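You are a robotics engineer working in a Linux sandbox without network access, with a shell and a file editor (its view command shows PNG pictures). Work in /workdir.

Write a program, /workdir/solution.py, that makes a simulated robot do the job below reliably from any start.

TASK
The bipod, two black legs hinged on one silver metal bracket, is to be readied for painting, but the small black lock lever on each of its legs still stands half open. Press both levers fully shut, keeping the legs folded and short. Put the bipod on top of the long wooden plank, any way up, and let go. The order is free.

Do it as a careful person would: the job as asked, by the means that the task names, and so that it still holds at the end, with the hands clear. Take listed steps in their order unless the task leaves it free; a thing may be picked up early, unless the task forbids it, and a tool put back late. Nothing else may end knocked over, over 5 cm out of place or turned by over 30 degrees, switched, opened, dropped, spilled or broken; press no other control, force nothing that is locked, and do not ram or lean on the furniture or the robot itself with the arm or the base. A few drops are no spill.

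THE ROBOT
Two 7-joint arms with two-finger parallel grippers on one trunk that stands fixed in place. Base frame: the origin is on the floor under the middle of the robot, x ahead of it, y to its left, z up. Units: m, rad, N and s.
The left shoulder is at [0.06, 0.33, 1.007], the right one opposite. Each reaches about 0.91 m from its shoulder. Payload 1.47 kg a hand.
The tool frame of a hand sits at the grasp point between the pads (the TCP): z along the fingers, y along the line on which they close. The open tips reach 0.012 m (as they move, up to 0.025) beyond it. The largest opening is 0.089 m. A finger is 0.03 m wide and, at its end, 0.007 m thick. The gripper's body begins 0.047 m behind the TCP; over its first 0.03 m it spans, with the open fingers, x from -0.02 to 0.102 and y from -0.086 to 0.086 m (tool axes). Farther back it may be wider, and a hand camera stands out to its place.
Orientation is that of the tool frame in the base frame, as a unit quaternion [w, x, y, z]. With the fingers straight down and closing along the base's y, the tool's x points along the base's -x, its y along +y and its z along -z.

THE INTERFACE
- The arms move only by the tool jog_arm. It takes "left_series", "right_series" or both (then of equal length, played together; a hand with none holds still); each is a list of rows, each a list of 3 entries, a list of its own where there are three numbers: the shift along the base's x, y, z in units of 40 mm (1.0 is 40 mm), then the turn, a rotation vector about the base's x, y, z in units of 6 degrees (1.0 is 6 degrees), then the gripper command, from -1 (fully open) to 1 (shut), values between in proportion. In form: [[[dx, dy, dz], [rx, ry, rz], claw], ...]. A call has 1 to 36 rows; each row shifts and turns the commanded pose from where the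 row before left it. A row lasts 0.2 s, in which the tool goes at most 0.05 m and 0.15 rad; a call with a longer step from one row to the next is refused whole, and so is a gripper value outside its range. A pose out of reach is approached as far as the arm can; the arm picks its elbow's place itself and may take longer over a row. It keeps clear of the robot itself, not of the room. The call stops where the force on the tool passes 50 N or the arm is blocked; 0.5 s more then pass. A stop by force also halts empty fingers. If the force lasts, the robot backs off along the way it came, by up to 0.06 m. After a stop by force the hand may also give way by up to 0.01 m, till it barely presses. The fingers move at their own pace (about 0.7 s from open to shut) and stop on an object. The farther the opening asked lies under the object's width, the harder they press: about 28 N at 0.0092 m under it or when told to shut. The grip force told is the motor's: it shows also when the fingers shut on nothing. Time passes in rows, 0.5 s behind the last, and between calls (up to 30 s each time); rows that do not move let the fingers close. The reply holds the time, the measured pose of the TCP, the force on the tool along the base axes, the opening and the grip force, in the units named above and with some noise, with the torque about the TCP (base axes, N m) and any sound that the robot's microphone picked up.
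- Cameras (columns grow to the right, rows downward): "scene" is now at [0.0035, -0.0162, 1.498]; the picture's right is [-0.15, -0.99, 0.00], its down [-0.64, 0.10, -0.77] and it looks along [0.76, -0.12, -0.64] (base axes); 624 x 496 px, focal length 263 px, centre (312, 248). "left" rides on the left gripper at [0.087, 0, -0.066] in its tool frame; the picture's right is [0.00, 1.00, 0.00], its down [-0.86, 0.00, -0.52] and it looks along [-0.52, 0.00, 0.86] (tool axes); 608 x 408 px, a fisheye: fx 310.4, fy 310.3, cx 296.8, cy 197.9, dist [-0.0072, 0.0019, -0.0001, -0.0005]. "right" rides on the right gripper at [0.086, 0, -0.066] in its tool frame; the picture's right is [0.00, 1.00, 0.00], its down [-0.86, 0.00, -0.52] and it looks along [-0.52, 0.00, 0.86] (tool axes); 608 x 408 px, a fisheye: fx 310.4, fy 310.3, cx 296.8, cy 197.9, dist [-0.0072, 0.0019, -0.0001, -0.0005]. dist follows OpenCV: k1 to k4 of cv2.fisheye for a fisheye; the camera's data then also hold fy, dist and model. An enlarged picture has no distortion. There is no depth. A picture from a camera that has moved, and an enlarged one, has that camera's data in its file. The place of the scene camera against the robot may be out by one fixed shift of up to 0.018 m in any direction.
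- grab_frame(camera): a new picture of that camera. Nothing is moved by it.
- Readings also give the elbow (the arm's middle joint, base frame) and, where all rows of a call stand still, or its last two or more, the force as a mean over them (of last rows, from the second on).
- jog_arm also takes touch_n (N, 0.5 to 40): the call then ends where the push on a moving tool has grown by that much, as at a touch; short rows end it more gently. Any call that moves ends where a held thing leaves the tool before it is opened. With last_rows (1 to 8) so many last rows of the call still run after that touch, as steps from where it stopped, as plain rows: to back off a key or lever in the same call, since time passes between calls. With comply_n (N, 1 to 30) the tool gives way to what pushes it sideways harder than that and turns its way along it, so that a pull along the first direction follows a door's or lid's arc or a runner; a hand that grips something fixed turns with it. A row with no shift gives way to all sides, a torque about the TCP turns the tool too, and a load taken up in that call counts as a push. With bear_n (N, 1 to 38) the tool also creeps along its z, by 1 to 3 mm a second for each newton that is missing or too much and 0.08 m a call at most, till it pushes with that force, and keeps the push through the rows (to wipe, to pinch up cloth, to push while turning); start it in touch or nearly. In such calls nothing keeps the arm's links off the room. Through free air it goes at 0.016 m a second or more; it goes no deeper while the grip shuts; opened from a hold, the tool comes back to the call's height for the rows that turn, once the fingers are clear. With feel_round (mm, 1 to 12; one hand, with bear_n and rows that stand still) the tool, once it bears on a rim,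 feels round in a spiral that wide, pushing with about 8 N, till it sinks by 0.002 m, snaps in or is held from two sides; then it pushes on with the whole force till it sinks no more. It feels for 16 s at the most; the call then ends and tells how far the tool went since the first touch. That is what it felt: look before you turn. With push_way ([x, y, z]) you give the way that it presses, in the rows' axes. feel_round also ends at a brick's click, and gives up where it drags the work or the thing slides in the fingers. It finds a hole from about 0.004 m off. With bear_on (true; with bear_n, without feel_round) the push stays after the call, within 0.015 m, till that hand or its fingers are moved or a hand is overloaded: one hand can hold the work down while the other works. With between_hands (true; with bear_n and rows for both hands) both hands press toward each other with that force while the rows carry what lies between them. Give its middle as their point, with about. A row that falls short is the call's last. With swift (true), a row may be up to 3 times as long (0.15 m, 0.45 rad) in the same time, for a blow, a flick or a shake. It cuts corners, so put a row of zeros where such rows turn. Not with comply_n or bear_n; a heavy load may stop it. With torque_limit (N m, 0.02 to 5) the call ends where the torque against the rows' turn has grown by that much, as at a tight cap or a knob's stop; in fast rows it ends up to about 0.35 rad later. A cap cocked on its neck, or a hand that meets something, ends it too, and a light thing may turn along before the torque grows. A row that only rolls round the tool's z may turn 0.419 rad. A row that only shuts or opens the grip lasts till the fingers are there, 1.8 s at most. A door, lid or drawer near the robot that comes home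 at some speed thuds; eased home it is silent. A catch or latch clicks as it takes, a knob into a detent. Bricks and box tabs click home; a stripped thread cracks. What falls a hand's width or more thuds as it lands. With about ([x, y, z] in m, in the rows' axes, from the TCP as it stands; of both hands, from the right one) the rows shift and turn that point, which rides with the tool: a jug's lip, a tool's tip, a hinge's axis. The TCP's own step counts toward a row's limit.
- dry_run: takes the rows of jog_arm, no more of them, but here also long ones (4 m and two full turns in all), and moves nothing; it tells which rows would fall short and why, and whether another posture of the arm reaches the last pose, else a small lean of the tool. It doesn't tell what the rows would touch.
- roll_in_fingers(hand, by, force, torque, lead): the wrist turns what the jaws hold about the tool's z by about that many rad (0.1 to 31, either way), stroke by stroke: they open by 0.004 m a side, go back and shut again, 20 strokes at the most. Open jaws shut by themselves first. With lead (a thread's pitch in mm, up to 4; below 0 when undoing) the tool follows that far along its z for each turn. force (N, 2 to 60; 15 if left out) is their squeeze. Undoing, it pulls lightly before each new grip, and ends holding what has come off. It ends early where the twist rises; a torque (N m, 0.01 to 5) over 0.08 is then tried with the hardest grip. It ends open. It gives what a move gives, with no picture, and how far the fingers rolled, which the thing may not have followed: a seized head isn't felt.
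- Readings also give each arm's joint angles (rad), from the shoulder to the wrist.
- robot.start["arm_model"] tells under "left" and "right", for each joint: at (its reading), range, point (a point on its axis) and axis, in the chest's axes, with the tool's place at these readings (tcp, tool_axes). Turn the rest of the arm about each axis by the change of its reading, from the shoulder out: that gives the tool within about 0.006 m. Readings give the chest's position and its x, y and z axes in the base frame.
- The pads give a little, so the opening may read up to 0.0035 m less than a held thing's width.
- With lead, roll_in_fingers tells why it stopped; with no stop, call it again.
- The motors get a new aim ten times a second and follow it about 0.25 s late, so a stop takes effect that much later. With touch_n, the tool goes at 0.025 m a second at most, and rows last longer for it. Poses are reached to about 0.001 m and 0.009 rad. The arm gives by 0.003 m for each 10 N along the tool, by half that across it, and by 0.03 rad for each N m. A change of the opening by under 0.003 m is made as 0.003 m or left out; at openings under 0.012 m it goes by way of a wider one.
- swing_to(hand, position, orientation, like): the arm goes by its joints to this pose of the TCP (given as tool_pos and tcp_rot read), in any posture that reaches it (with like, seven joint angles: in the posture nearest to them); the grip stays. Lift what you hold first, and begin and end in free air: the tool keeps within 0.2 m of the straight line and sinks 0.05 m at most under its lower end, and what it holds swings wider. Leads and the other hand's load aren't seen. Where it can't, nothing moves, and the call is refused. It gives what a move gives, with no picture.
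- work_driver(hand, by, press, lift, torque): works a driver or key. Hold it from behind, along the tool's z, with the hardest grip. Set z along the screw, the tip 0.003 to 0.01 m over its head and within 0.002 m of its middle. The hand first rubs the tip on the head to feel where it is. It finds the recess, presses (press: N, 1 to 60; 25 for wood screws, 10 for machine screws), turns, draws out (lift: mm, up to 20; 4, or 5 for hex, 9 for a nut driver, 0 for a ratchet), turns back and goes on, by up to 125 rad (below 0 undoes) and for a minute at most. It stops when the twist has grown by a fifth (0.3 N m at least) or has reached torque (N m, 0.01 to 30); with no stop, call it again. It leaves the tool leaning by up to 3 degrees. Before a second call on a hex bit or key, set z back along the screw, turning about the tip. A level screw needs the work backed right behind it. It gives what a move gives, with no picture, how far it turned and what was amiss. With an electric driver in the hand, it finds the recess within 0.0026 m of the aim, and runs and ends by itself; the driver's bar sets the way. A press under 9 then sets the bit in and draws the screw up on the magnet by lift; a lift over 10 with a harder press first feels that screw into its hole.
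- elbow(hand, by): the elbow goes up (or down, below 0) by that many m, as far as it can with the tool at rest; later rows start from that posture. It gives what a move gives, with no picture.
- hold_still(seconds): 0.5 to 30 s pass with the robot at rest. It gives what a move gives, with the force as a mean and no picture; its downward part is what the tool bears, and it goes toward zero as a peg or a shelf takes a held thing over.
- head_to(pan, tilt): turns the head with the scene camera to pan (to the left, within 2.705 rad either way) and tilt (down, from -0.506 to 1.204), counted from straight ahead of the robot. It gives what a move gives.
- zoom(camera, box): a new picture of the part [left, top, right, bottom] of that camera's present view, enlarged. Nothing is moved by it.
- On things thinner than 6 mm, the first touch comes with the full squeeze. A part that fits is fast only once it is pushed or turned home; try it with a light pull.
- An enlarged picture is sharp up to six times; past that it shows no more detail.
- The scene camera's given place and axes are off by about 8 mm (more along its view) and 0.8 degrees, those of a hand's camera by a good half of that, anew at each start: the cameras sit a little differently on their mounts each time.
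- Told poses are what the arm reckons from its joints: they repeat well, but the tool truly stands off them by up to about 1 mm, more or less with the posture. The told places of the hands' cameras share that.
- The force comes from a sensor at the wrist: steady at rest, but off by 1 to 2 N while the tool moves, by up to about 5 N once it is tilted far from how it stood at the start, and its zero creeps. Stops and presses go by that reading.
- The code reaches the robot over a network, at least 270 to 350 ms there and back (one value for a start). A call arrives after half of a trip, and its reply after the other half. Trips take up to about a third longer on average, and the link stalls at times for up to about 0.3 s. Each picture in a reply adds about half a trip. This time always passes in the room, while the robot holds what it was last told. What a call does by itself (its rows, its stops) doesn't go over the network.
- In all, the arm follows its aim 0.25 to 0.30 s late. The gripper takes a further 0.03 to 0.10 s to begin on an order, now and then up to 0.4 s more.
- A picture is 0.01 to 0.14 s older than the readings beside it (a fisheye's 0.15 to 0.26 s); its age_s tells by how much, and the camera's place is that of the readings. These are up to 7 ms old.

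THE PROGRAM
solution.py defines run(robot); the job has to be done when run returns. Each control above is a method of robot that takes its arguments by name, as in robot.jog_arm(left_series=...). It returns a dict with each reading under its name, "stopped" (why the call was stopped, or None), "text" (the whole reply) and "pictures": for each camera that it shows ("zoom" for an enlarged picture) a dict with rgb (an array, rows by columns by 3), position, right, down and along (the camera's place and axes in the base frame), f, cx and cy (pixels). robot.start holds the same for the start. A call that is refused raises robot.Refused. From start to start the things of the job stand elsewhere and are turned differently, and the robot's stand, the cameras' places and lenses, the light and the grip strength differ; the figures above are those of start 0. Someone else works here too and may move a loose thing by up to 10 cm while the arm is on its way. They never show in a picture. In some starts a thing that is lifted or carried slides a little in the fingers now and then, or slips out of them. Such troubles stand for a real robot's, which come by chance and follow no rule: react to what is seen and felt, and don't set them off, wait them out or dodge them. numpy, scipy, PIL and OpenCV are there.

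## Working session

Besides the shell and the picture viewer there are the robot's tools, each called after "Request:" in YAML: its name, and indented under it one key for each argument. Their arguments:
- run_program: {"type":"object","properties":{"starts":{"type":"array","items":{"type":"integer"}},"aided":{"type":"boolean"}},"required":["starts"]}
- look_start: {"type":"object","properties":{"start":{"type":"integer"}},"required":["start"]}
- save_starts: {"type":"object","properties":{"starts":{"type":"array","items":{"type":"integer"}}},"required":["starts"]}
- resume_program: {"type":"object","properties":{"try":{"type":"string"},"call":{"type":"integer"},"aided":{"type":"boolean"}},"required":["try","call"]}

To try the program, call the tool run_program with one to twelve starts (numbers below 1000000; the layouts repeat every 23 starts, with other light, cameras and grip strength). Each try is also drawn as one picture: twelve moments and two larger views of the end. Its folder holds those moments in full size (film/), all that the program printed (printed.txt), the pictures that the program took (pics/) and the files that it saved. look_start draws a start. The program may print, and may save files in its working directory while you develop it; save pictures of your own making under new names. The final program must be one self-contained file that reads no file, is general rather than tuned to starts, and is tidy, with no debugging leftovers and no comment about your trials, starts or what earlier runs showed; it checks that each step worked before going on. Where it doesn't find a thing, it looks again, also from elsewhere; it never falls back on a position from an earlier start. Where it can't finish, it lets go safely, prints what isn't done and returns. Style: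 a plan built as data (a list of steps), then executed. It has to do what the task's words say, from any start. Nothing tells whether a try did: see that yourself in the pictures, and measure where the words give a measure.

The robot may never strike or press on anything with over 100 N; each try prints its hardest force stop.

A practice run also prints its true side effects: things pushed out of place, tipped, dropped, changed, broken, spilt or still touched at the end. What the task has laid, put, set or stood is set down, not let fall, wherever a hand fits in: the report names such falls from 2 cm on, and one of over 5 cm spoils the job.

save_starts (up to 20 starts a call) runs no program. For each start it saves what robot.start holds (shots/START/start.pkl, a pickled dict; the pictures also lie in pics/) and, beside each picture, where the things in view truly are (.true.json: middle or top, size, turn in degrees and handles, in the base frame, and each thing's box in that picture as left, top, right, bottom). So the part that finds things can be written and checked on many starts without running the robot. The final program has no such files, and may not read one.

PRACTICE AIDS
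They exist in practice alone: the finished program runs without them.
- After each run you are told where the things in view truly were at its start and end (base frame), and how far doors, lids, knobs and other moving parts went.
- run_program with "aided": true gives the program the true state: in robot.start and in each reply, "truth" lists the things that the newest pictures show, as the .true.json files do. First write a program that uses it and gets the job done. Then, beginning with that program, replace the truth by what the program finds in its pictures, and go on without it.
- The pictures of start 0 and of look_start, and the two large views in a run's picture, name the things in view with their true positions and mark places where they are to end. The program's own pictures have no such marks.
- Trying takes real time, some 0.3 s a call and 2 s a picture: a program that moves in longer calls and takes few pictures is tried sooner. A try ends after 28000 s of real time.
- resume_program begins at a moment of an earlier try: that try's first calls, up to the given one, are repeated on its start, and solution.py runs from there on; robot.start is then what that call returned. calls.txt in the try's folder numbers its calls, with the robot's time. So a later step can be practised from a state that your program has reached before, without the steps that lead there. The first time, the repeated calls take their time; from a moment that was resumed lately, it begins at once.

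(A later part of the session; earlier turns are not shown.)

View /workdir/pics/a.png

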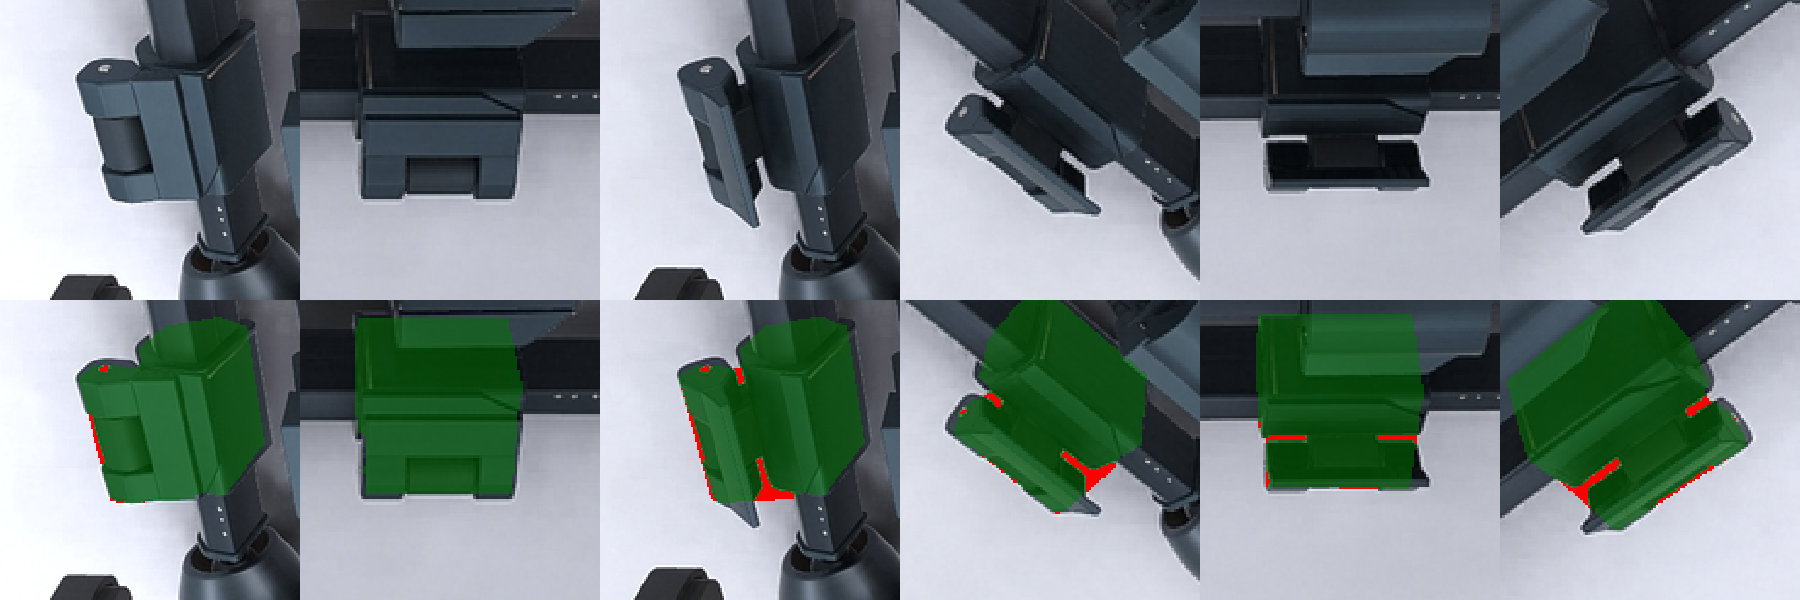

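```bash
cd /workdir && cat build.sh && cat dev/a_vision.py
```

```text
#!/bin/sh
cd /workdir; cat dev/a_vision.py dev/b_motion.py > dev/sol.py
if [ "$1" = final ]; then cp dev/sol.py solution.py; else cat dev/sol.py dev/c_debug.py $1 > solution.py; fi
python3 -c "import ast;ast.parse(open('solution.py').read())"; wc -l dev/sol.py
"""Shut both lock levers of the bipod, then lay the bipod on the long plank."""
from collections import Counter, namedtuple
from functools import partial
from itertools import product

import cv2
import numpy as np
from scipy.spatial.transform import Rotation

BENCH = 0.80                              # height of the bench top
PLANK_SIZE = np.array([0.38, 0.089, 0.038])
PLANK_TOP = BENCH + PLANK_SIZE[2]
CAMERA = np.array([0.0865, 0.0, -0.066])  # hand camera, in the tool frame
CAMERA_TILT = 0.543                       # between its view and the fingers
WIDE_OPEN = 0.0888
FINGER_TIP = 0.025                        # beyond the TCP, with the fingers nearly shut
FINGER_HALF_WIDTH = 0.015
WRIST = 0.247                             # behind the TCP
CRUISE = 0.925                            # TCP height that clears what lies on the bench


class Setback(Exception):
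    """A step did not go as meant."""


# ---------------------------------------------------------------- geometry

def frame(place=(0, 0, 0), turn=(0, 0, 0)):
    pose = np.eye(4)
    pose[:3, :3] = cv2.Rodrigues(np.array(turn, float))[0]
    pose[:3, 3] = place
    return pose


def apply(pose, points):
    return np.asarray(points, float) @ pose[:3, :3].T + pose[:3, 3]


def raised(pose, height):
    return frame((0, 0, height)) @ pose


def wrap(angle):
    return (angle + np.pi) % (2 * np.pi) - np.pi


def level_way(yaw):
    return np.array([np.cos(yaw), np.sin(yaw), 0.0])


def heading(pose):
    return np.arctan2(pose[1, 0], pose[0, 0])


def roll_of(pose):
    return np.arctan2(pose[2, 1], pose[2, 2])


def lying(place, yaw, roll=0.0):
    return frame(place, (0, 0, yaw)) @ frame(turn=(roll, 0, 0))


def upright(pose):
    return pose[2, 2] > 0.985


def apart(one, other):
    return np.linalg.norm((one - other)[:3, 3])


def tool_pose(place, yaw, lean=0.0):
    """Fingers down, camera toward yaw; lean swings the fingertips toward yaw too."""
    return frame(place, (0, 0, yaw)) @ frame(turn=(0, -lean, 0)) @ np.diag([1.0, -1, -1, 1])


def tool_angles(pose):
    return np.array([np.arctan2(pose[0, 1], -pose[1, 1]), np.arctan2(pose[2, 0], -pose[2, 2])])


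def between(start, goal, count):
    """Tool poses from start to goal; the camera never swings past the robot's side of the hand."""
    shares = np.arange(1, count + 1)[:, None] / count
    first, last = (np.r_[pose[:3, 3], tool_angles(pose)] for pose in (start, goal))
    return [tool_pose(row[:3], *row[3:]) for row in first + shares * (last - first)]


def fingertip_pose(edge, yaw, lean):
    """The tool pose that puts the lowest edge of the fingertips at this place."""
    return tool_pose(edge, yaw, lean) @ frame((FINGER_HALF_WIDTH, 0, -FINGER_TIP))


def backed_off(pose):
    """The tool drawn back along its fingers, clear of the work."""
    return pose @ frame((0, 0, max(CRUISE - pose[2, 3], 0.07) / pose[2, 2]))


# ---------------------------------------------------------------- shapes (given in mm)

# Convex parts: crisp ones have exact outlines, rough ones only the thing's colour,
# and blank ones tell nothing but hide what lies behind them.
Shape = namedtuple("Shape", "crisp rough blank")


def box(xs, ys, zs):
    return np.array(list(product(xs, ys, zs))) / 1000


def prism(xs, section):
    return np.array([(x, y, z) for x in xs for y, z in section]) / 1000


def ball(centre, radius):
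    ways = np.array([way for way in product((-1, 0, 1), repeat=3) if any(way)], float)
    return (centre + radius * ways / np.linalg.norm(ways, axis=1, keepdims=True)) / 1000


def mirrored(parts):
    return parts + [part * (1, -1, 1) for part in parts]


# The bipod's frame lies in its middle: x runs from the feet to the bracket, and z is up
# while it rests on the bracket's base.
TUBES = [
    prism((5, -94), [(-7.4, -5.5), (-4.5, 8.1), (3.7, 6.5), (5.9, 1.4), (2.7, -5.7), (-2.3, -8.4)]),
    prism((-94.5, -121.6), [(-10, -5.9), (-6.1, 11.4), (4.7, 9.9), (8.7, 3.4), (6.3, -6.5), (-2.8, -10.3)]),
    prism((-122, -140), [(-6.2, -4.3), (-3.7, 7), (2.9, 5.6), (4.8, 1.6), (2.1, -4.8)]),
]
BRACKET = prism((42, 92), [(-16, -15), (16, -15), (26.5, 25), (-26, 25)])

# lever: its parts, half open, about the hinge; press: the fingertip's place on the shut lever;
# view: the sideways step from which the lever's state shows best.
Leg = namedtuple("Leg", "parts foot hinge lever press view")
LEGS = {
    "left": Leg(
        parts=[*(apply(frame((0.0771, 0.012, 0.0002), (0, -0.021, -0.005)), part) for part in TUBES)],
        foot=(-76.6, 12.3, -2),
        hinge=(-0.0315, 0.0243, 0.0074),
        lever=[prism((-12.8, 12.8), [(-7, 11.4), (3.4, 2.9), (4.8, -0.2), (3.8, -2.3), (-0.6, -4.7), (-4.2, -0.6)])],
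        press=(-0.0315, 0.0158, 0.0105),
        view=-0.085),
    "right": Leg(
        parts=[*(apply(frame((0.0723, -0.0123, 0.0001), (0, 0.01, 0.017)), part * (1, -1, 1)) for part in TUBES),
               prism((-22, -45), [(-6.6, 8.5), (-6.6, 19.9), (-10.2, 18.4), (-10.3, 11)]),
               prism((-23.2, -47.7), [(-24.4, 1.1), (-22.8, 4.3), (-20.1, -5.5), (-22.8, -7.1)])],
        foot=(-80.8, -14.3, 0),
        hinge=(-0.0356, -0.0116, 0.0151),
        lever=[prism((-12.8, 12.8), [(1.2, 3.5), (-1.9, 5.7), (-7.1, 6), (-8, 2.7), (-1.9, -0.9), (0, 0)]),
               prism((-12.8, 12.8), [(-6.5, 6), (-8.8, 5.4), (-12.7, 3.9), (-13, 1.9), (-8, 2.6)])],
        press=(-0.0356, -0.0248, 0.0115),
        view=0.055),
}
BULK = np.vstack([BRACKET, *(part for leg in LEGS.values() for part in [*leg.parts, ball(leg.foot, 13)])])


def lever_parts(name, shut):
    hinge = frame(LEGS[name].hinge, (np.pi / 4 * shut, 0, 0))
    return [apply(hinge, part) for part in LEGS[name].lever]


def bipod_shape(shut):
    crisp = [part for name, leg in LEGS.items() for part in leg.parts + lever_parts(name, name in shut)]
    feet = [leg.foot for leg in LEGS.values()]
    return Shape(crisp, [ball(foot, 12) for foot in feet], [BRACKET, *(ball(foot, 18) for foot in feet)])


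def leg_shape(name):
    """One leg, whatever the state of the levers."""
    others = [part for other in LEGS if other != name for part in LEGS[other].parts]
    levers = [part for other, shut in product(LEGS, (False, True)) for part in lever_parts(other, shut)]
    return Shape(LEGS[name].parts, [], others + levers + bipod_shape(()).blank)


def underside(roll):
    """How far the level bipod reaches below its middle."""
    return -apply(frame(turn=(roll, 0, 0)), BULK)[:, 2].min()


# The plank's frame lies in the middle of its top.
PLANK = Shape([np.array(list(product((-0.5, 0.5), (-0.5, 0.5), (-1, 0)))) * PLANK_SIZE], [], [])

OPEN_FINGERS = Shape(
    mirrored([box((-14.1, 14.1), (46.5, 52.5), (-25, 11.3)),
              box((-13.7, 13.7), (44.2, 46.5), (-25, 9.8)),
              box((-8.8, 8.8), (46.5, 57.6), (-25, -0.6))]),
    [], mirrored([box((-20, 20), (42, 90), (-60, -24))]))


def gripper_parts(opening):
    """A generous hull of what the hand camera sees of its own hand."""
    inner = opening * 500 - 1
    tip = np.interp(opening, (0.045, 0.07, WIDE_OPEN), (26, 21, 14))
    finger = box((-16, 16), (inner, inner + 16), (-45, tip))
    link = np.vstack([box((-19, 19), (inner, inner + 20), (-50, tip - 36)),
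                      box((-19, 19), (inner + 20, inner + 60), (-60, tip - 54))])
    return mirrored([finger, link]) + [box((-25, 25), (-90, 90), (-70, -45))]


# ---------------------------------------------------------------- seeing

def sample(image, pixels):
    pixels = pixels.astype(np.float32)
    return cv2.remap(image, pixels[..., 0], pixels[..., 1], cv2.INTER_LINEAR, borderValue=(np.nan,) * 3)


def paint(size, clouds):
    mask = np.zeros(size, np.uint8)
    for cloud in clouds:
        corners = np.round(np.clip(cloud, -2e4, 2e4) * 16).astype(np.int32)
        cv2.fillConvexPoly(mask, cv2.convexHull(corners), 1, shift=4)
    return mask


def grown(mask, pixels):
    return cv2.dilate(mask, cv2.getStructuringElement(cv2.MORPH_ELLIPSE, (2 * pixels + 1,) * 2))


def fisheye_pixels(lens, x, y):
    """Where a fisheye picture shows the rays (x, y, 1)."""
    radius = np.hypot(x, y) + 1e-12
    angle = np.arctan(radius)
    scale = angle * np.polyval([*lens["dist"][::-1], 1], angle ** 2) / radius
    return np.stack([lens["cx"] + lens["f"] * x * scale, lens["cy"] + lens["fy"] * y * scale], -1)


class View:
    """A picture as a pinhole camera's, with maps of how black and how wooden each pixel is."""

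    def __init__(self, picture, correction=np.eye(4), hidden=()):
        self.picture = picture
        self.position = apply(correction, picture["position"])
        self.axes = np.array([picture[axis] for axis in ("right", "down", "along")]) @ correction[:3, :3].T
        rgb = cv2.GaussianBlur(picture["rgb"].astype(np.float32), (0, 0), 0.7)
        self.focal, self.centre = picture["f"], np.array([picture["cx"], picture["cy"]])
        self.fisheye = picture.get("model") == "fisheye"
        if self.fisheye:
            self.focal, self.centre = 380.0, np.array([540.0, 320.0])
            y, x = (np.mgrid[:640, :1080] - self.centre[::-1, None, None]) / self.focal
            rgb = sample(rgb, fisheye_pixels(picture, x, y))
        self.size = rgb.shape[:2]
        rgb[paint(self.size, [self.project(part) for part in hidden]) > 0] = np.nan
        seen = rgb[::4, ::4][np.isfinite(rgb[::4, ::4, 0])]
        bright = seen[seen[:, 2] >= np.percentile(seen[:, 2], 80)]
        self.rgb = rgb / np.median(bright, axis=0)
        red, green, blue = np.moveaxis(self.rgb, -1, 0)
        self.black = np.clip((0.68 - red) / 0.53, 0, 1)
        self.wood = np.clip(((green - blue) / (green + blue + 0.2) - 0.02) / 0.13, 0, 1)

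    def project(self, points):
        local = (points - self.position) @ self.axes.T
        return self.centre + self.focal * local[..., :2] / np.maximum(local[..., 2:], 1e-3)

    def silhouette(self, parts, pose):
        return paint(self.size, [self.project(apply(pose, part)) for part in parts])

    def pixels_per_metre(self, point):
        return self.focal / max((point - self.position) @ self.axes[2], 0.05)

    def from_above(self, image, centre, cells, cell):
        """The image laid on the level plane through centre; columns run along x, rows along y."""
        rows, columns = np.mgrid[-cells:cells + 1, -cells:cells + 1] * cell
        return sample(image, self.project(centre + np.stack([columns, rows, 0 * rows], -1)))

    def box_around(self, points):
        """A square of the camera's own picture that holds these points, as far as it can."""
        pixels = self.project(points)
        if self.fisheye:
            pixels = fisheye_pixels(self.picture, *((pixels - self.centre) / self.focal).T)
        limit = np.array(self.picture["rgb"].shape[1::-1])
        half = np.clip(0.6 * np.ptp(pixels, axis=0).max(), 60, 180)
        middle = np.clip((pixels.min(axis=0) + pixels.max(axis=0)) / 2, half, limit - half)
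        return [int(edge) for edge in (*(middle - half), *(middle + half))]


def search(view, image, shape, rest, extent, cell, count):
    """The likeliest poses of a shape that is shifted (within extent) and turned from rest."""
    centre = rest[:3, 3]
    half = int(np.abs(np.vstack(shape.crisp + shape.rough)).max() / cell * 1.1) + 12
    cells = int(extent / cell)
    evidence = np.nan_to_num(2 * view.from_above(image, centre, cells + half, cell) - 1)
    slant = (centre - view.position)[:2] / (view.position[2] - centre[2])
    yaws = np.radians(np.arange(0, 360, 6))

    def stamp(parts, yaw):
        turned = [apply(lying((0, 0, 0), yaw, roll_of(rest)), part) for part in parts]
        return paint((2 * half + 1,) * 2, [(p[:, :2] + p[:, 2:] * slant) / cell + half for p in turned])

    scores = []
    for yaw in yaws:
        inside = stamp(shape.crisp + shape.rough, yaw)
        whole = inside | stamp(shape.blank, yaw)
        around = grown(whole, 5) - whole
        pattern = (inside / inside.sum() - around / around.sum()).astype(np.float32)
        scores.append(cv2.matchTemplate(evidence, pattern, cv2.TM_CCORR))
    rows, columns = np.mgrid[-cells:cells + 1, -cells:cells + 1] * cell
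    scores = np.array(scores) - 0.02 * np.hypot(rows, columns) / extent
    poses = []
    for _ in range(count):
        turn, row, column = np.unravel_index(scores.argmax(), scores.shape)
        shift = np.array([columns[row, column], rows[row, column], 0])
        poses.append(lying(centre + shift, yaws[turn], roll_of(rest)))
        alike = np.abs(wrap(yaws - yaws[turn])) < 1.6
        scores[alike[:, None, None] & (np.hypot(columns - shift[0], rows - shift[1]) < 0.06)] = -9
    return poses


def outline(view, shape, pose, spacing=5):
    """Points on the shape's visible outline, with their outward directions in the picture."""
    points, outward = [np.zeros((0, 3))], [np.zeros((0, 2))]
    for part in shape.crisp:
        pixels = view.project(apply(pose, part))
        ring = cv2.convexHull(pixels.astype(np.float32), returnPoints=False).ravel()
        run = pixels[np.roll(ring, -1)] - pixels[ring]
        length = np.linalg.norm(run, axis=1)
        counts = np.minimum(np.round(length / spacing), 200).astype(int)
        edge = np.repeat(np.arange(len(ring)), counts)
        share = (np.arange(len(edge)) - (counts.cumsum() - counts)[edge] + 0.5) / counts[edge]
        points.append(part[ring][edge] + (part[np.roll(ring, -1)] - part[ring])[edge] * share[:, None])
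        outward.append(run[edge, ::-1] * (1, -1) / length[edge, None])
    points, outward = np.vstack(points), np.vstack(outward)
    if not len(points):
        return points, outward
    covered = view.silhouette(shape.crisp + shape.blank, pose) + 0 * view.black
    beyond = view.project(apply(pose, points))[:, None] + outward[:, None] * np.array([[2.5], [5]])
    visible = sample(covered, beyond).sum(axis=1) < 0.3
    return points[visible], outward[visible]


def edge_gaps(image, pixels, outward, radius):
    """How far outward of each pixel the image falls off; NaN where it does not."""
    steps = np.arange(-radius - 1, radius + 2)
    profile = sample(image, pixels[:, None] + outward[:, None] * steps[:, None])
    fall, steps = np.nan_to_num(profile[:, :-2] - profile[:, 2:]), steps[1:-1]
    best = np.clip(np.argmax(fall * np.exp(-0.5 * (steps / radius) ** 2), axis=1), 1, len(steps) - 2)
    before, peak, after = (fall[np.arange(len(fall)), best + k] for k in (-1, 0, 1))
    gaps = steps[best] + np.clip(0.5 * (before - after) / np.minimum(before - 2 * peak + after, -1e-6), -1, 1)
    return np.where(peak > 0.06, gaps, np.nan)


def support(view, image, points, outward, pose, slack):
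    """The share of outline points that have an edge within slack (m)."""
    if len(points) < 6:
        return 0.0
    limit = max(1.2, slack * view.pixels_per_metre(apply(pose, points.mean(axis=0))))
    gaps = edge_gaps(image, view.project(apply(pose, points)), outward, int(limit) + 3)
    return float(np.mean(np.abs(gaps) < limit))


Fit = namedtuple("Fit", "pose support")


def fit(view, image, shape, guess, freedom, ranges):
    """Moves a pose till the shape's outline lies on the image's edges.

    freedom: how far it may shift along and turn about its own axes; ranges: how far edges
    are looked for in each round (m).
    """
    change, pose = np.zeros(6), guess
    stiffness = 1 / np.square(freedom)
    for reach in ranges:
        points, outward = outline(view, shape, pose)
        if len(points) < 20:
            return Fit(pose, 0.0)
        radius = max(3, int(reach * view.pixels_per_metre(apply(pose, points.mean(axis=0)))))
        pixels = view.project(apply(pose, points))
        gaps = edge_gaps(image, pixels, outward, radius)
        found = np.isfinite(gaps)
        nudged = [guess @ frame(*np.split(change + 1e-5 * axis, 2)) for axis in np.eye(6)]
        slopes = np.array([((view.project(apply(p, points)) - pixels) * outward).sum(axis=1) / 1e-5
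                           for p in nudged])[:, found]
        step = np.zeros(6)
        for spread in radius * np.array([1, 0.5, 0.3, 0.25]):
            weights = 100 / len(points) / (spread ** 2 + (gaps[found] - step @ slopes) ** 2)
            step = np.linalg.solve((slopes * weights) @ slopes.T + np.diag(stiffness),
                                   (slopes * weights) @ gaps[found] - stiffness * change)
        change += step
        pose = guess @ frame(*np.split(change, 2))
    return Fit(pose, support(view, image, *outline(view, shape, pose), pose, ranges[-1] / 2))


def ranked(fits):
    return sorted(fits, key=lambda result: -result.support)


def fit_fingers(view, tool):
    """The shift, in the tool frame, by which the camera misplaces its own open fingers."""
    shape = Shape(*([part - CAMERA for part in parts] for parts in OPEN_FINGERS))
    guesses = [tool @ frame(CAMERA + (0, y, z)) for y, z in product((0, -0.007, 0.007), (0, -0.008, 0.008))]
    best = ranked(fit(view, view.black, shape, guess, [0.008] * 3 + [0.006] * 3,
                      (0.007, 0.005, 0.003, 0.002, 0.001, 0.001)) for guess in guesses)[0]
    return Fit(np.linalg.inv(tool) @ best.pose @ frame(-CAMERA), best.support)


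def fit_plank(view, guess, height_freedom=0.0002):
    return fit(view, view.wood, PLANK, guess, (0.03, 0.03, height_freedom, 0.002, 0.002, 0.2),
               (0.025, 0.015, 0.008, 0.006, 0.006))


def spot_plank(view, near, extent):
    rest = frame((*near[:2], PLANK_TOP))
    return ranked(fit_plank(view, guess) for guess in search(view, view.wood, PLANK, rest, extent, 0.005, 4))


def fit_bipod(view, shape, guess, level):
    freedom = (0.02, 0.02, 0.0002, 0.005, 0.005, 0.2) if level else (0.02, 0.015, 0.015, 0.3, 0.15, 0.2)
    return fit(view, view.black, shape, guess, freedom, (0.008, 0.006, 0.004, 0.003, 0.0025, 0.0025))


def spot_bipod(view, shape, near, rolls):
    """Rough fits of the bipod on the bench or the plank, lying in any of these ways."""
    rests = [lying((*near[:2], height + underside(roll)), 0, roll)
             for height in (BENCH, PLANK_TOP) for roll in rolls]
    return ranked(fit_bipod(view, shape, guess, level=len(rolls) == 1)
                  for rest in rests for guess in search(view, view.black, shape, rest, 0.14, 0.0025, 3))


def fit_leg(view, bipod, name):
    """The bipod's pose as this one leg tells it: the legs have some play on their hinges."""
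    return fit(view, view.black, leg_shape(name), bipod, (0.001, 0.002, 0.0002, 0.005, 0.005, 0.01),
               (0.002, 0.0015, 0.001, 0.001))


def lever_mismatch(view, pose, name):
    """The area (mm2) where a shut lever would hide the ground but it shows, or the other way round."""
    scale = view.pixels_per_metre(apply(pose, LEGS[name].hinge)) / 1000
    shape = bipod_shape(LEGS)
    lock = view.silhouette([LEGS[name].parts[1], *lever_parts(name, True)], pose)
    whole = view.silhouette(shape.crisp + shape.blank, pose)
    covered = grown(1 - lock, round(1.2 * scale)) == 0
    bared = view.silhouette(lever_parts(name, False), pose) > grown(whole, round(1.2 * scale))
    return np.sum(covered & ~(view.black > 0.25) | bared & ~(view.black < 0.55)) / scale ** 2


class Room:
    """How much free bench lies round each place near the bipod."""

    CELL, CELLS = 0.004, 110

    def __init__(self, view, bipod, plank):
        self.centre = np.array([*bipod[:2, 3], BENCH])
        top = np.nan_to_num(view.from_above(view.rgb, self.centre, self.CELLS, self.CELL))
        contrast = cv2.morphologyEx(top, cv2.MORPH_GRADIENT, np.ones((3, 3))).max(axis=2)
        own = view.from_above(view.silhouette([BULK], bipod).astype(np.float32), self.centre, self.CELLS, self.CELL)
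        free = ((contrast < 0.08) & (top.min(axis=2) > 0.6)) | (grown((own > 0).astype(np.uint8), 5) > 0)
        free &= paint(free.shape, [self.cell_of(apply(plank, PLANK.crisp[0]))]) == 0
        patches = cv2.connectedComponents(free.astype(np.uint8), connectivity=4)[1]
        bench = free & (patches == patches[self.CELLS, self.CELLS])
        self.clearance = cv2.distanceTransform(bench.astype(np.uint8), cv2.DIST_L2, 5) * self.CELL

    def cell_of(self, points):
        return (points - self.centre)[:, :2] / self.CELL + self.CELLS

    def round(self, bipod):
        """The least free distance from the bipod's long axis."""
        axis = apply(bipod, np.linspace((-0.075, 0, 0), (0.075, 0, 0), 11))
        return np.nan_to_num(sample(self.clearance, self.cell_of(axis)[None])).min()
```

```bash
cd /workdir && sed -n 1,420p dev/b_motion.py
```

```text
# ---------------------------------------------------------------- the robot

def snap(robot, camera, box=None):
    if box is None:
        return robot.grab_frame(camera=camera)["pictures"][camera]
    return robot.zoom(camera=camera, box=box)["pictures"]["zoom"]


class Arm:
    """One arm with its gripper and hand camera."""

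    def __init__(self, robot, side):
        self.robot, self.side, self.reading = robot, side, robot.start
        outward = 1 if side == "left" else -1
        self.shoulder = np.array([0.06, 0.33 * outward, 1.007])
        self.rest = tool_pose((0.33, 0.55 * outward, 1.08), 0.3 * outward)
        self.claw = -1.0
        self.parked = False
        self.loaded = False
        self.clicked = False
        self.camera_error = None

    def read(self, name):
        return self.reading[f"{self.side}_{name}"]

    @property
    def pose(self):
        pose = frame(self.read("tool_pos"))
        pose[:3, :3] = Rotation.from_quat(np.roll(self.read("tcp_rot"), -1)).as_matrix()
        return pose

    def bearing(self, place):
        return np.arctan2(*(place[:2] - self.shoulder[:2])[::-1])

    def reaches(self, *poses, spare=0.0):
        """Whether the arm takes these tool poses with ease, elbow up."""
        for pose in poses:
            way = pose[:3, 2]
            wrist = pose[:3, 3] - WRIST * way - self.shoulder
            stretch = np.hypot(wrist @ way, np.linalg.norm(wrist - wrist @ way * way) - 0.076)
            yaw, lean = tool_angles(pose)
            twist = abs(yaw - self.bearing(pose[:3, 3]))
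            if stretch > 0.632 - spare or twist > 2.1 - 1.3 * lean - 5 * spare or np.linalg.norm(wrist) < 0.3:
                return False
        return True

    def jog(self, rows, **options):
        """Plays (shift, turn) rows; tells whether they were stopped."""
        self.parked = False
        series = [[(shift / 0.04).tolist(), (np.degrees(turn) / 6).tolist(), self.claw] for shift, turn in rows]
        for first in range(0, len(series), 36):
            self.reading = self.robot.jog_arm(**{f"{self.side}_series": series[first:first + 36]}, **options)
            self.clicked |= "click" in self.reading["text"]
            if self.reading["stopped"]:
                return True
        return False

    def rows_through(self, goals, stride):
        poses = [self.pose]
        for goal in goals:
            swing = np.linalg.norm(tool_angles(goal) - tool_angles(poses[-1]))
            poses += between(poses[-1], goal, int(max(apart(goal, poses[-1]) / stride, swing / 0.1)) + 1)
        return [((after - before)[:3, 3], Rotation.from_matrix(after[:3, :3] @ before[:3, :3].T).as_rotvec())
                for before, after in zip(poses, poses[1:])]

    def move(self, *goals, stride=0.03):
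        """Goes through free air and checks that it has arrived."""
        for course in (goals, goals[-1:]):
            if self.jog(self.rows_through(course, stride) + [(np.zeros(3), np.zeros(3))]):
                raise Setback(f"the {self.side} arm was {self.reading['stopped']}")
            if apart(self.pose, goals[-1]) < 0.004 and np.abs(self.pose - goals[-1]).max() < 0.03:
                return
        raise Setback(f"the {self.side} arm fell short")

    def feel(self, *goals, stride=0.0015):
        """Goes slowly and stops at a touch; tells whether there was one."""
        return self.jog(self.rows_through(goals, stride), touch_n=4)

    def travel(self, goal):
        """Goes over whatever lies on the bench, and arrives with the fingers wide open."""
        if self.pose[2, 3] < CRUISE - 0.01:
            self.move(backed_off(self.pose))
        self.aim_fingers(WIDE_OPEN)
        self.move(goal)

    def aim_fingers(self, opening):
        """Sets the opening that the fingers take up during the next move."""
        self.claw = float(1 - 2 * opening / WIDE_OPEN)

    def grip(self, opening):
        self.aim_fingers(opening)
        self.jog([(np.zeros(3), np.zeros(3))])

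    def check_load(self):
        if self.read("grip_width") < 0.01:
            raise Setback("the bipod is not in the fingers")

    def set_down(self):
        """Lowers the load till it rests on something, lets go and draws back."""
        if self.read("grip_width") >= 0.01:
            lowest = fingertip_pose((0, 0, BENCH - 0.002), *tool_angles(self.pose))
            self.feel(raised(self.pose, lowest[2, 3] - self.pose[2, 3]))
            self.grip(min(self.read("grip_width") + 0.02, WIDE_OPEN))
        self.loaded = False
        self.move(backed_off(self.pose))

    def park(self):
        if self.parked:
            return
        if self.pose[2, 3] < 1.03:
            place = self.pose[:3, 3] - 0.1 * level_way(self.bearing(self.pose[:3, 3]))
            self.travel(tool_pose((*place[:2], 1.05), *tool_angles(self.pose)))
        self.reading = self.robot.swing_to(
            hand=self.side, position=self.rest[:3, 3].tolist(), like=[0, -0.3, 0, 1.9, 0, 1.5, 0],
            orientation=np.roll(Rotation.from_matrix(self.rest[:3, :3]).as_quat(), 1).tolist())
        if apart(self.pose, self.rest) > 0.02:
            raise Setback(f"the {self.side} arm did not get out of the way")
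        self.parked = True

    def gauge_camera(self):
        """Measures, on the open fingers, how the camera sits on its mount."""
        self.grip(WIDE_OPEN)
        fingers = fit_fingers(View(snap(self.robot, self.side, [110, 48, 490, 408])), self.pose)
        if fingers.support > 0.85:
            self.camera_error = fingers.pose

    def view(self, box=None):
        tool = self.pose
        return View(snap(self.robot, self.side, box), tool @ np.linalg.inv(tool @ self.camera_error),
                    [apply(tool, part) for part in gripper_parts(self.read("grip_width"))])

    def hull(self):
        """Convex parts that enclose the hand with its load, and the arm."""
        joints = np.array([apply(self.pose, (0, 0, -WRIST)), self.read("elbow"), self.shoulder]) * 1000
        return [apply(self.pose, box((-45, 115), (-85, 85), (-250, -45))),
                apply(self.pose, box((-25, 25), (-50, 50), (-50, 25))),
                *(np.vstack([ball(one, 80), ball(other, 80)]) for one, other in zip(joints, joints[1:]))]


# ---------------------------------------------------------------- planning

# point: on the bipod; the fingers go in just over it, and up to depth beyond;
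# turns: of the hand against the bipod's heading.
Hold = namedtuple("Hold", "point depth turns opening cost")
HOLDS = [
    Hold((0.013, 0, 0), 0.032, (0, np.pi), 0.056, 0.0),           # across the legs
    Hold((0.067, 0.02, -0.002), 0, (-np.pi / 2,), 0.07, 1.5),     # the left wing, edge to edge
    Hold((0.067, -0.02, -0.002), 0, (np.pi / 2,), 0.07, 1.5),     # the right wing, edge to edge
    Hold((0.067, 0, 0), 0.032, (0, np.pi), 0.076, 2.0),           # across the bracket
    Hold((-0.033, 0, 0), 0.032, (0, np.pi), 0.076, 3.0),          # across the collars
]
LEANS = np.radians([0, 15, 25, 35, 45])
LIFT = 0.01                               # between the carried bipod and what it passes over


def lowest_point(bipod):
    return apply(bipod, BULK)[:, 2].min()


class Grasp(namedtuple("Grasp", "arm hold turn lean")):
    """A way for one arm to take the bipod."""

    @property
    def cost(self):
        return self.hold.cost + (self.lean / 0.5) ** 2

    def pose(self, bipod):
        aim = apply(bipod, self.hold.point) + (0, 0, 0.015)
        room = aim[2] - lowest_point(bipod) - 0.004 - FINGER_HALF_WIDTH * np.sin(self.lean)
        depth = min(self.hold.depth, room / np.cos(self.lean))
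        return tool_pose(aim, heading(bipod) + self.turn, self.lean) @ frame((0, 0, depth - FINGER_TIP))


class Press(namedtuple("Press", "arm turn lean")):
    """A way for one arm to shut levers with its closed fingertips."""

    def pose(self, bipod, name):
        yaw = heading(bipod) + self.turn
        return fingertip_pose(apply(bipod, LEVERS[name].press) - 0.006 * level_way(yaw), yaw, self.lean)

    def viewpoint(self, bipod, name):
        return frame(LEVERS[name].view * bipod[:3, 1]) @ backed_off(self.pose(bipod, name))


def clears_plank(tool, opening, plank):
    points = [(x, side * (opening / 2 + thickness), z) for x in (-0.015, 0, 0.015) for side in (-1, 1)
              for z, thickness in ((0.025, 0.007), (0.013, 0.0135), (0, 0.014), (-0.013, 0.02), (-0.026, 0.024))]
    local = apply(np.linalg.inv(plank) @ tool, points)
    inside = (np.abs(local[:, :2]) < PLANK_SIZE[:2] / 2 + 0.004).all(axis=1) & (local[:, 2] < 0.001)
    return not inside.any()


def grasps(arms, bipod, plank):
    """The grasps that are in reach and clear of the plank, the best first."""
    options = [Grasp(arm, hold, turn, lean) for arm in arms for hold in HOLDS for turn in hold.turns
               for lean in LEANS if hold.depth or upright(bipod)]
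    poses = [option.pose(bipod) for option in options]
    return sorted((option for option, pose in zip(options, poses)
                   if option.arm.reaches(pose, backed_off(pose)) and clears_plank(pose, option.hold.opening, plank)),
                  key=lambda option: option.cost)


def plan_press(arms, bipod, plank, names, spare=0.0):
    """The most upright way to press all these levers, or None."""
    def serves(press, name):
        pose = press.pose(bipod, name)
        return (upright(bipod) and clears_plank(pose, 0, plank)
                and press.arm.reaches(pose, raised(pose, 0.02), press.viewpoint(bipod, name), spare=spare))

    options = (Press(arm, turn, lean) for lean, arm, turn in product(LEANS[:3], arms, (0, np.pi)))
    return next((press for press in options if all(serves(press, name) for name in names)), None)


def put(bipod, place, yaw):
    """The bipod, turned level to this heading, with its lowest point as high as place."""
    above = np.array([0, 0, bipod[2, 3] - lowest_point(bipod)])
    return frame(place + above, (0, 0, yaw - heading(bipod))) @ frame(-bipod[:3, 3]) @ bipod


def can_carry(grasp, bipod, goal):
    start, end = grasp.pose(bipod), grasp.pose(goal)
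    return (grasp.arm.reaches(end, backed_off(end))
            and grasp.arm.reaches(*between(raised(start, PLANK_TOP - lowest_point(bipod)), end, 5), spare=-0.005))


def plan_laying(options, bipod, plank):
    """The best grasp and goal for laying the bipod along the plank's middle, or None."""
    goals = [(abs(along) * 15, put(bipod, apply(plank, (along, 0, 0)), heading(plank) + turn))
             for along in np.linspace(-0.075, 0.075, 7) for turn in (0, np.pi)]
    pairs = sorted(product(options, goals), key=lambda pair: pair[0].cost + pair[1][0])
    return next(((grasp, goal) for grasp, (_, goal) in pairs if can_carry(grasp, bipod, goal)), None)


def plan_shift(arms, bipod, plank, room, levers):
    """A grasp and the nearest free place from which the rest of the job is in easy reach, or None."""
    options = grasps(arms, bipod, plank)
    steps = np.arange(-0.3, 0.301, 0.025)
    motions = sorted(product(steps, steps, np.radians(np.arange(-120, 121, 20))),
                     key=lambda motion: np.hypot(*motion[:2]) + 0.08 * abs(motion[2]))
    for dx, dy, turn in motions:
        goal = put(bipod, np.array([bipod[0, 3] + dx, bipod[1, 3] + dy, BENCH]), heading(bipod) + turn)
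        if room.round(goal) < 0.06 or not plan_press(arms, goal, plank, levers, 0.015):
            continue
        grasp = next((option for option in options if can_carry(option, bipod, goal)), None)
        if grasp and plan_laying(grasps(arms, goal, plank), goal, plank):
            return grasp, goal
    return None


def lies_on(bipod, plank):
    points = apply(np.linalg.inv(plank) @ bipod, BULK)
    return (abs(points[:, 2].min()) < 0.01 and abs(bipod[2, 0]) < 0.12
            and (np.abs(points[:, :2]) < PLANK_SIZE[:2] / 2 + 0.004).all())


# ---------------------------------------------------------------- the job

WORK_RANGE = 0.75
HEAD_POSES = [(0.0, 0.75), (0.5, 0.7), (-0.5, 0.7)]
SWEEP = list(product((0.58, 0.8), (0.45, 0.22, 0, -0.22, -0.45)))
ROLLS = (0, np.pi, 1.83, -1.83)           # on the bracket's base, upside down, on either wing


class Job:
    """What is known of the things, and the actions on them."""

    def __init__(self, robot):
        self.robot = robot
        self.arms = [Arm(robot, side) for side in ("left", "right")]
        self.head, self.head_error = None, np.eye(4)
        self.plank = self.bipod = None
        self.last_seen = {}
        self.shut = set()

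    # ---- states

    def cameras_gauged(self):
        return all(arm.camera_error is not None for arm in self.arms)

    def plank_found(self):
        return self.plank is not None

    def bipod_found(self):
        return self.bipod is not None

    def open_levers(self):
        return [name for name in LEVERS if name not in self.shut]

    def pressing(self):
        return plan_press(self.arms, self.bipod, self.plank, self.open_levers())

    def levers_in_reach(self):
        return self.pressing() is not None

    def lever_shut(self, name):
        return name in self.shut

    def laying(self):
        return plan_laying(grasps(self.arms, self.bipod, self.plank), self.bipod, self.plank)

    def plank_in_reach(self):
        return self.bipod_on_plank() or self.laying() is not None

    def bipod_on_plank(self):
        return lies_on(self.bipod, self.plank)

    def hands_clear(self):
        return all(arm.parked for arm in self.arms)

    # ---- looking

    def bring(self, arm, pose):
        for other in self.arms:
            if other is not arm:
                other.park()
        arm.travel(pose)

    def look_down_on(self, place, distance):
        """Points the nearer hand's camera at a place; returns that arm, or None if it is too far."""
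        arm = min(self.arms, key=lambda arm: np.linalg.norm(place - arm.shoulder))
        sight = CAMERA + distance * np.array([-np.sin(CAMERA_TILT), 0, np.cos(CAMERA_TILT)])
        for lean in np.radians([20, 30, 40, 50, 60, 10, 0]):
            pose = tool_pose(place, arm.bearing(place), lean) @ frame(-sight)
            if arm.reaches(pose):
                self.bring(arm, pose)
                return arm
        return None

    def turn_head(self, pan, tilt):
        if self.head != (pan, tilt):
            self.robot.head_to(pan=pan, tilt=tilt)
            self.head = (pan, tilt)

    def scene_view(self, points, hidden=()):
        wide = View(snap(self.robot, "scene"), self.head_error)
        return View(snap(self.robot, "scene", wide.box_around(points)), self.head_error, hidden)

    def leads(self, name, cue, shape, height):
        """Places where a thing may be: where it last was, what the head shows, then all over the bench."""
        if name in self.last_seen:
            yield self.last_seen[name]
        for pan, tilt in HEAD_POSES:
            self.withdraw()
            self.turn_head(pan, tilt)
            rest = frame(WORK_RANGE * level_way(pan) + (0, 0, height))
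            view = self.scene_view(apply(rest, box((-250, 250), (-400, 400), (0,))))
            yield from (pose[:3, 3] for pose in search(view, getattr(view, cue), shape, rest, 0.5, 0.004, 5))
        yield from (np.array([x, y, height]) for x, y in SWEEP)

    def track_down(self, name, leads, sight, distance):
        """Follows the leads till a hand camera has the thing squarely in view."""
        tried = []
        for place in leads:
            if any(np.linalg.norm(place - earlier) < 0.05 for earlier in tried):
                continue
            tried.append(place)
            for _ in range(3):
                arm = self.look_down_on(place, distance)
                pose = sight(arm, place) if arm else None
                if pose is None:
                    break
                offset, place = np.linalg.norm(pose[:2, 3] - place[:2]), pose[:3, 3]
                if offset < 0.07:
                    self.last_seen[name] = place
                    return pose
        raise Setback(f"the {name} is not to be seen")

    def sight_plank(self, arm, near):
        best = spot_plank(arm.view(), near, 0.2)[0]
        return best.pose if best.support > 0.7 else None

    def sight_bipod(self, arm, near):
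        """The bipod's pose and a close view of it, or twice None."""
        wide, shape = arm.view(), bipod_shape(self.shut)
        for rolls, needed in ((ROLLS[:1], 0.8), (ROLLS, 0.65)):
            rough = spot_bipod(wide, shape, near, rolls)
            close = arm.view(wide.box_around(apply(rough[0].pose, BULK)))
            best = ranked(fit_bipod(close, shape, guess.pose, level=len(rolls) == 1) for guess in rough[:8])[0]
            if best.support > needed:
                return best.pose, close
        return None, None

    def confirm_bipod(self, arm):
        """Checks from close by that the bipod lies where it was, and returns that view."""
        pose, view = self.sight_bipod(arm, self.bipod[:3, 3])
        if pose is None:
            raise Setback("the bipod is not to be seen where it was")
        moved = apart(pose, self.bipod) > 0.015 or abs(wrap(heading(pose) - heading(self.bipod))) > 0.2
        self.bipod, self.last_seen["bipod"] = pose, pose[:3, 3]
        if moved:
            raise Setback("the bipod is no longer where it was")
        return view

    def plank_under(self, arm, held):
        """Where the head camera shows the plank while the arm holds the bipod over it."""
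        hidden = arm.hull() + [apply(held, 1.15 * BULK)]
        view = self.scene_view(apply(self.plank, box((-250, 250), (-150, 150), (0,))), hidden)
        same, best = fit_plank(view, self.plank), spot_plank(view, self.plank[:3, 3], 0.15)[0]
        return best.pose if best.support > max(same.support + 0.1, 0.6) else same.pose

    # ---- actions

    def gauge_cameras(self):
        for arm in self.arms:
            arm.gauge_camera()
            arm.park()
        if not self.cameras_gauged():
            raise Setback("a hand camera does not show its fingers well")

    def find_plank(self):
        self.plank = self.track_down("plank", self.leads("plank", "wood", PLANK, PLANK_TOP), self.sight_plank, 0.42)
        self.turn_head(*HEAD_POSES[0])
        hidden = [part for arm in self.arms for part in arm.hull()]
        seen = fit_plank(self.scene_view(apply(self.plank, PLANK.crisp[0]), hidden), self.plank, 0.01)
        if seen.support > 0.7:
            self.head_error = self.plank @ np.linalg.inv(seen.pose) @ self.head_error

    def find_bipod(self):
```

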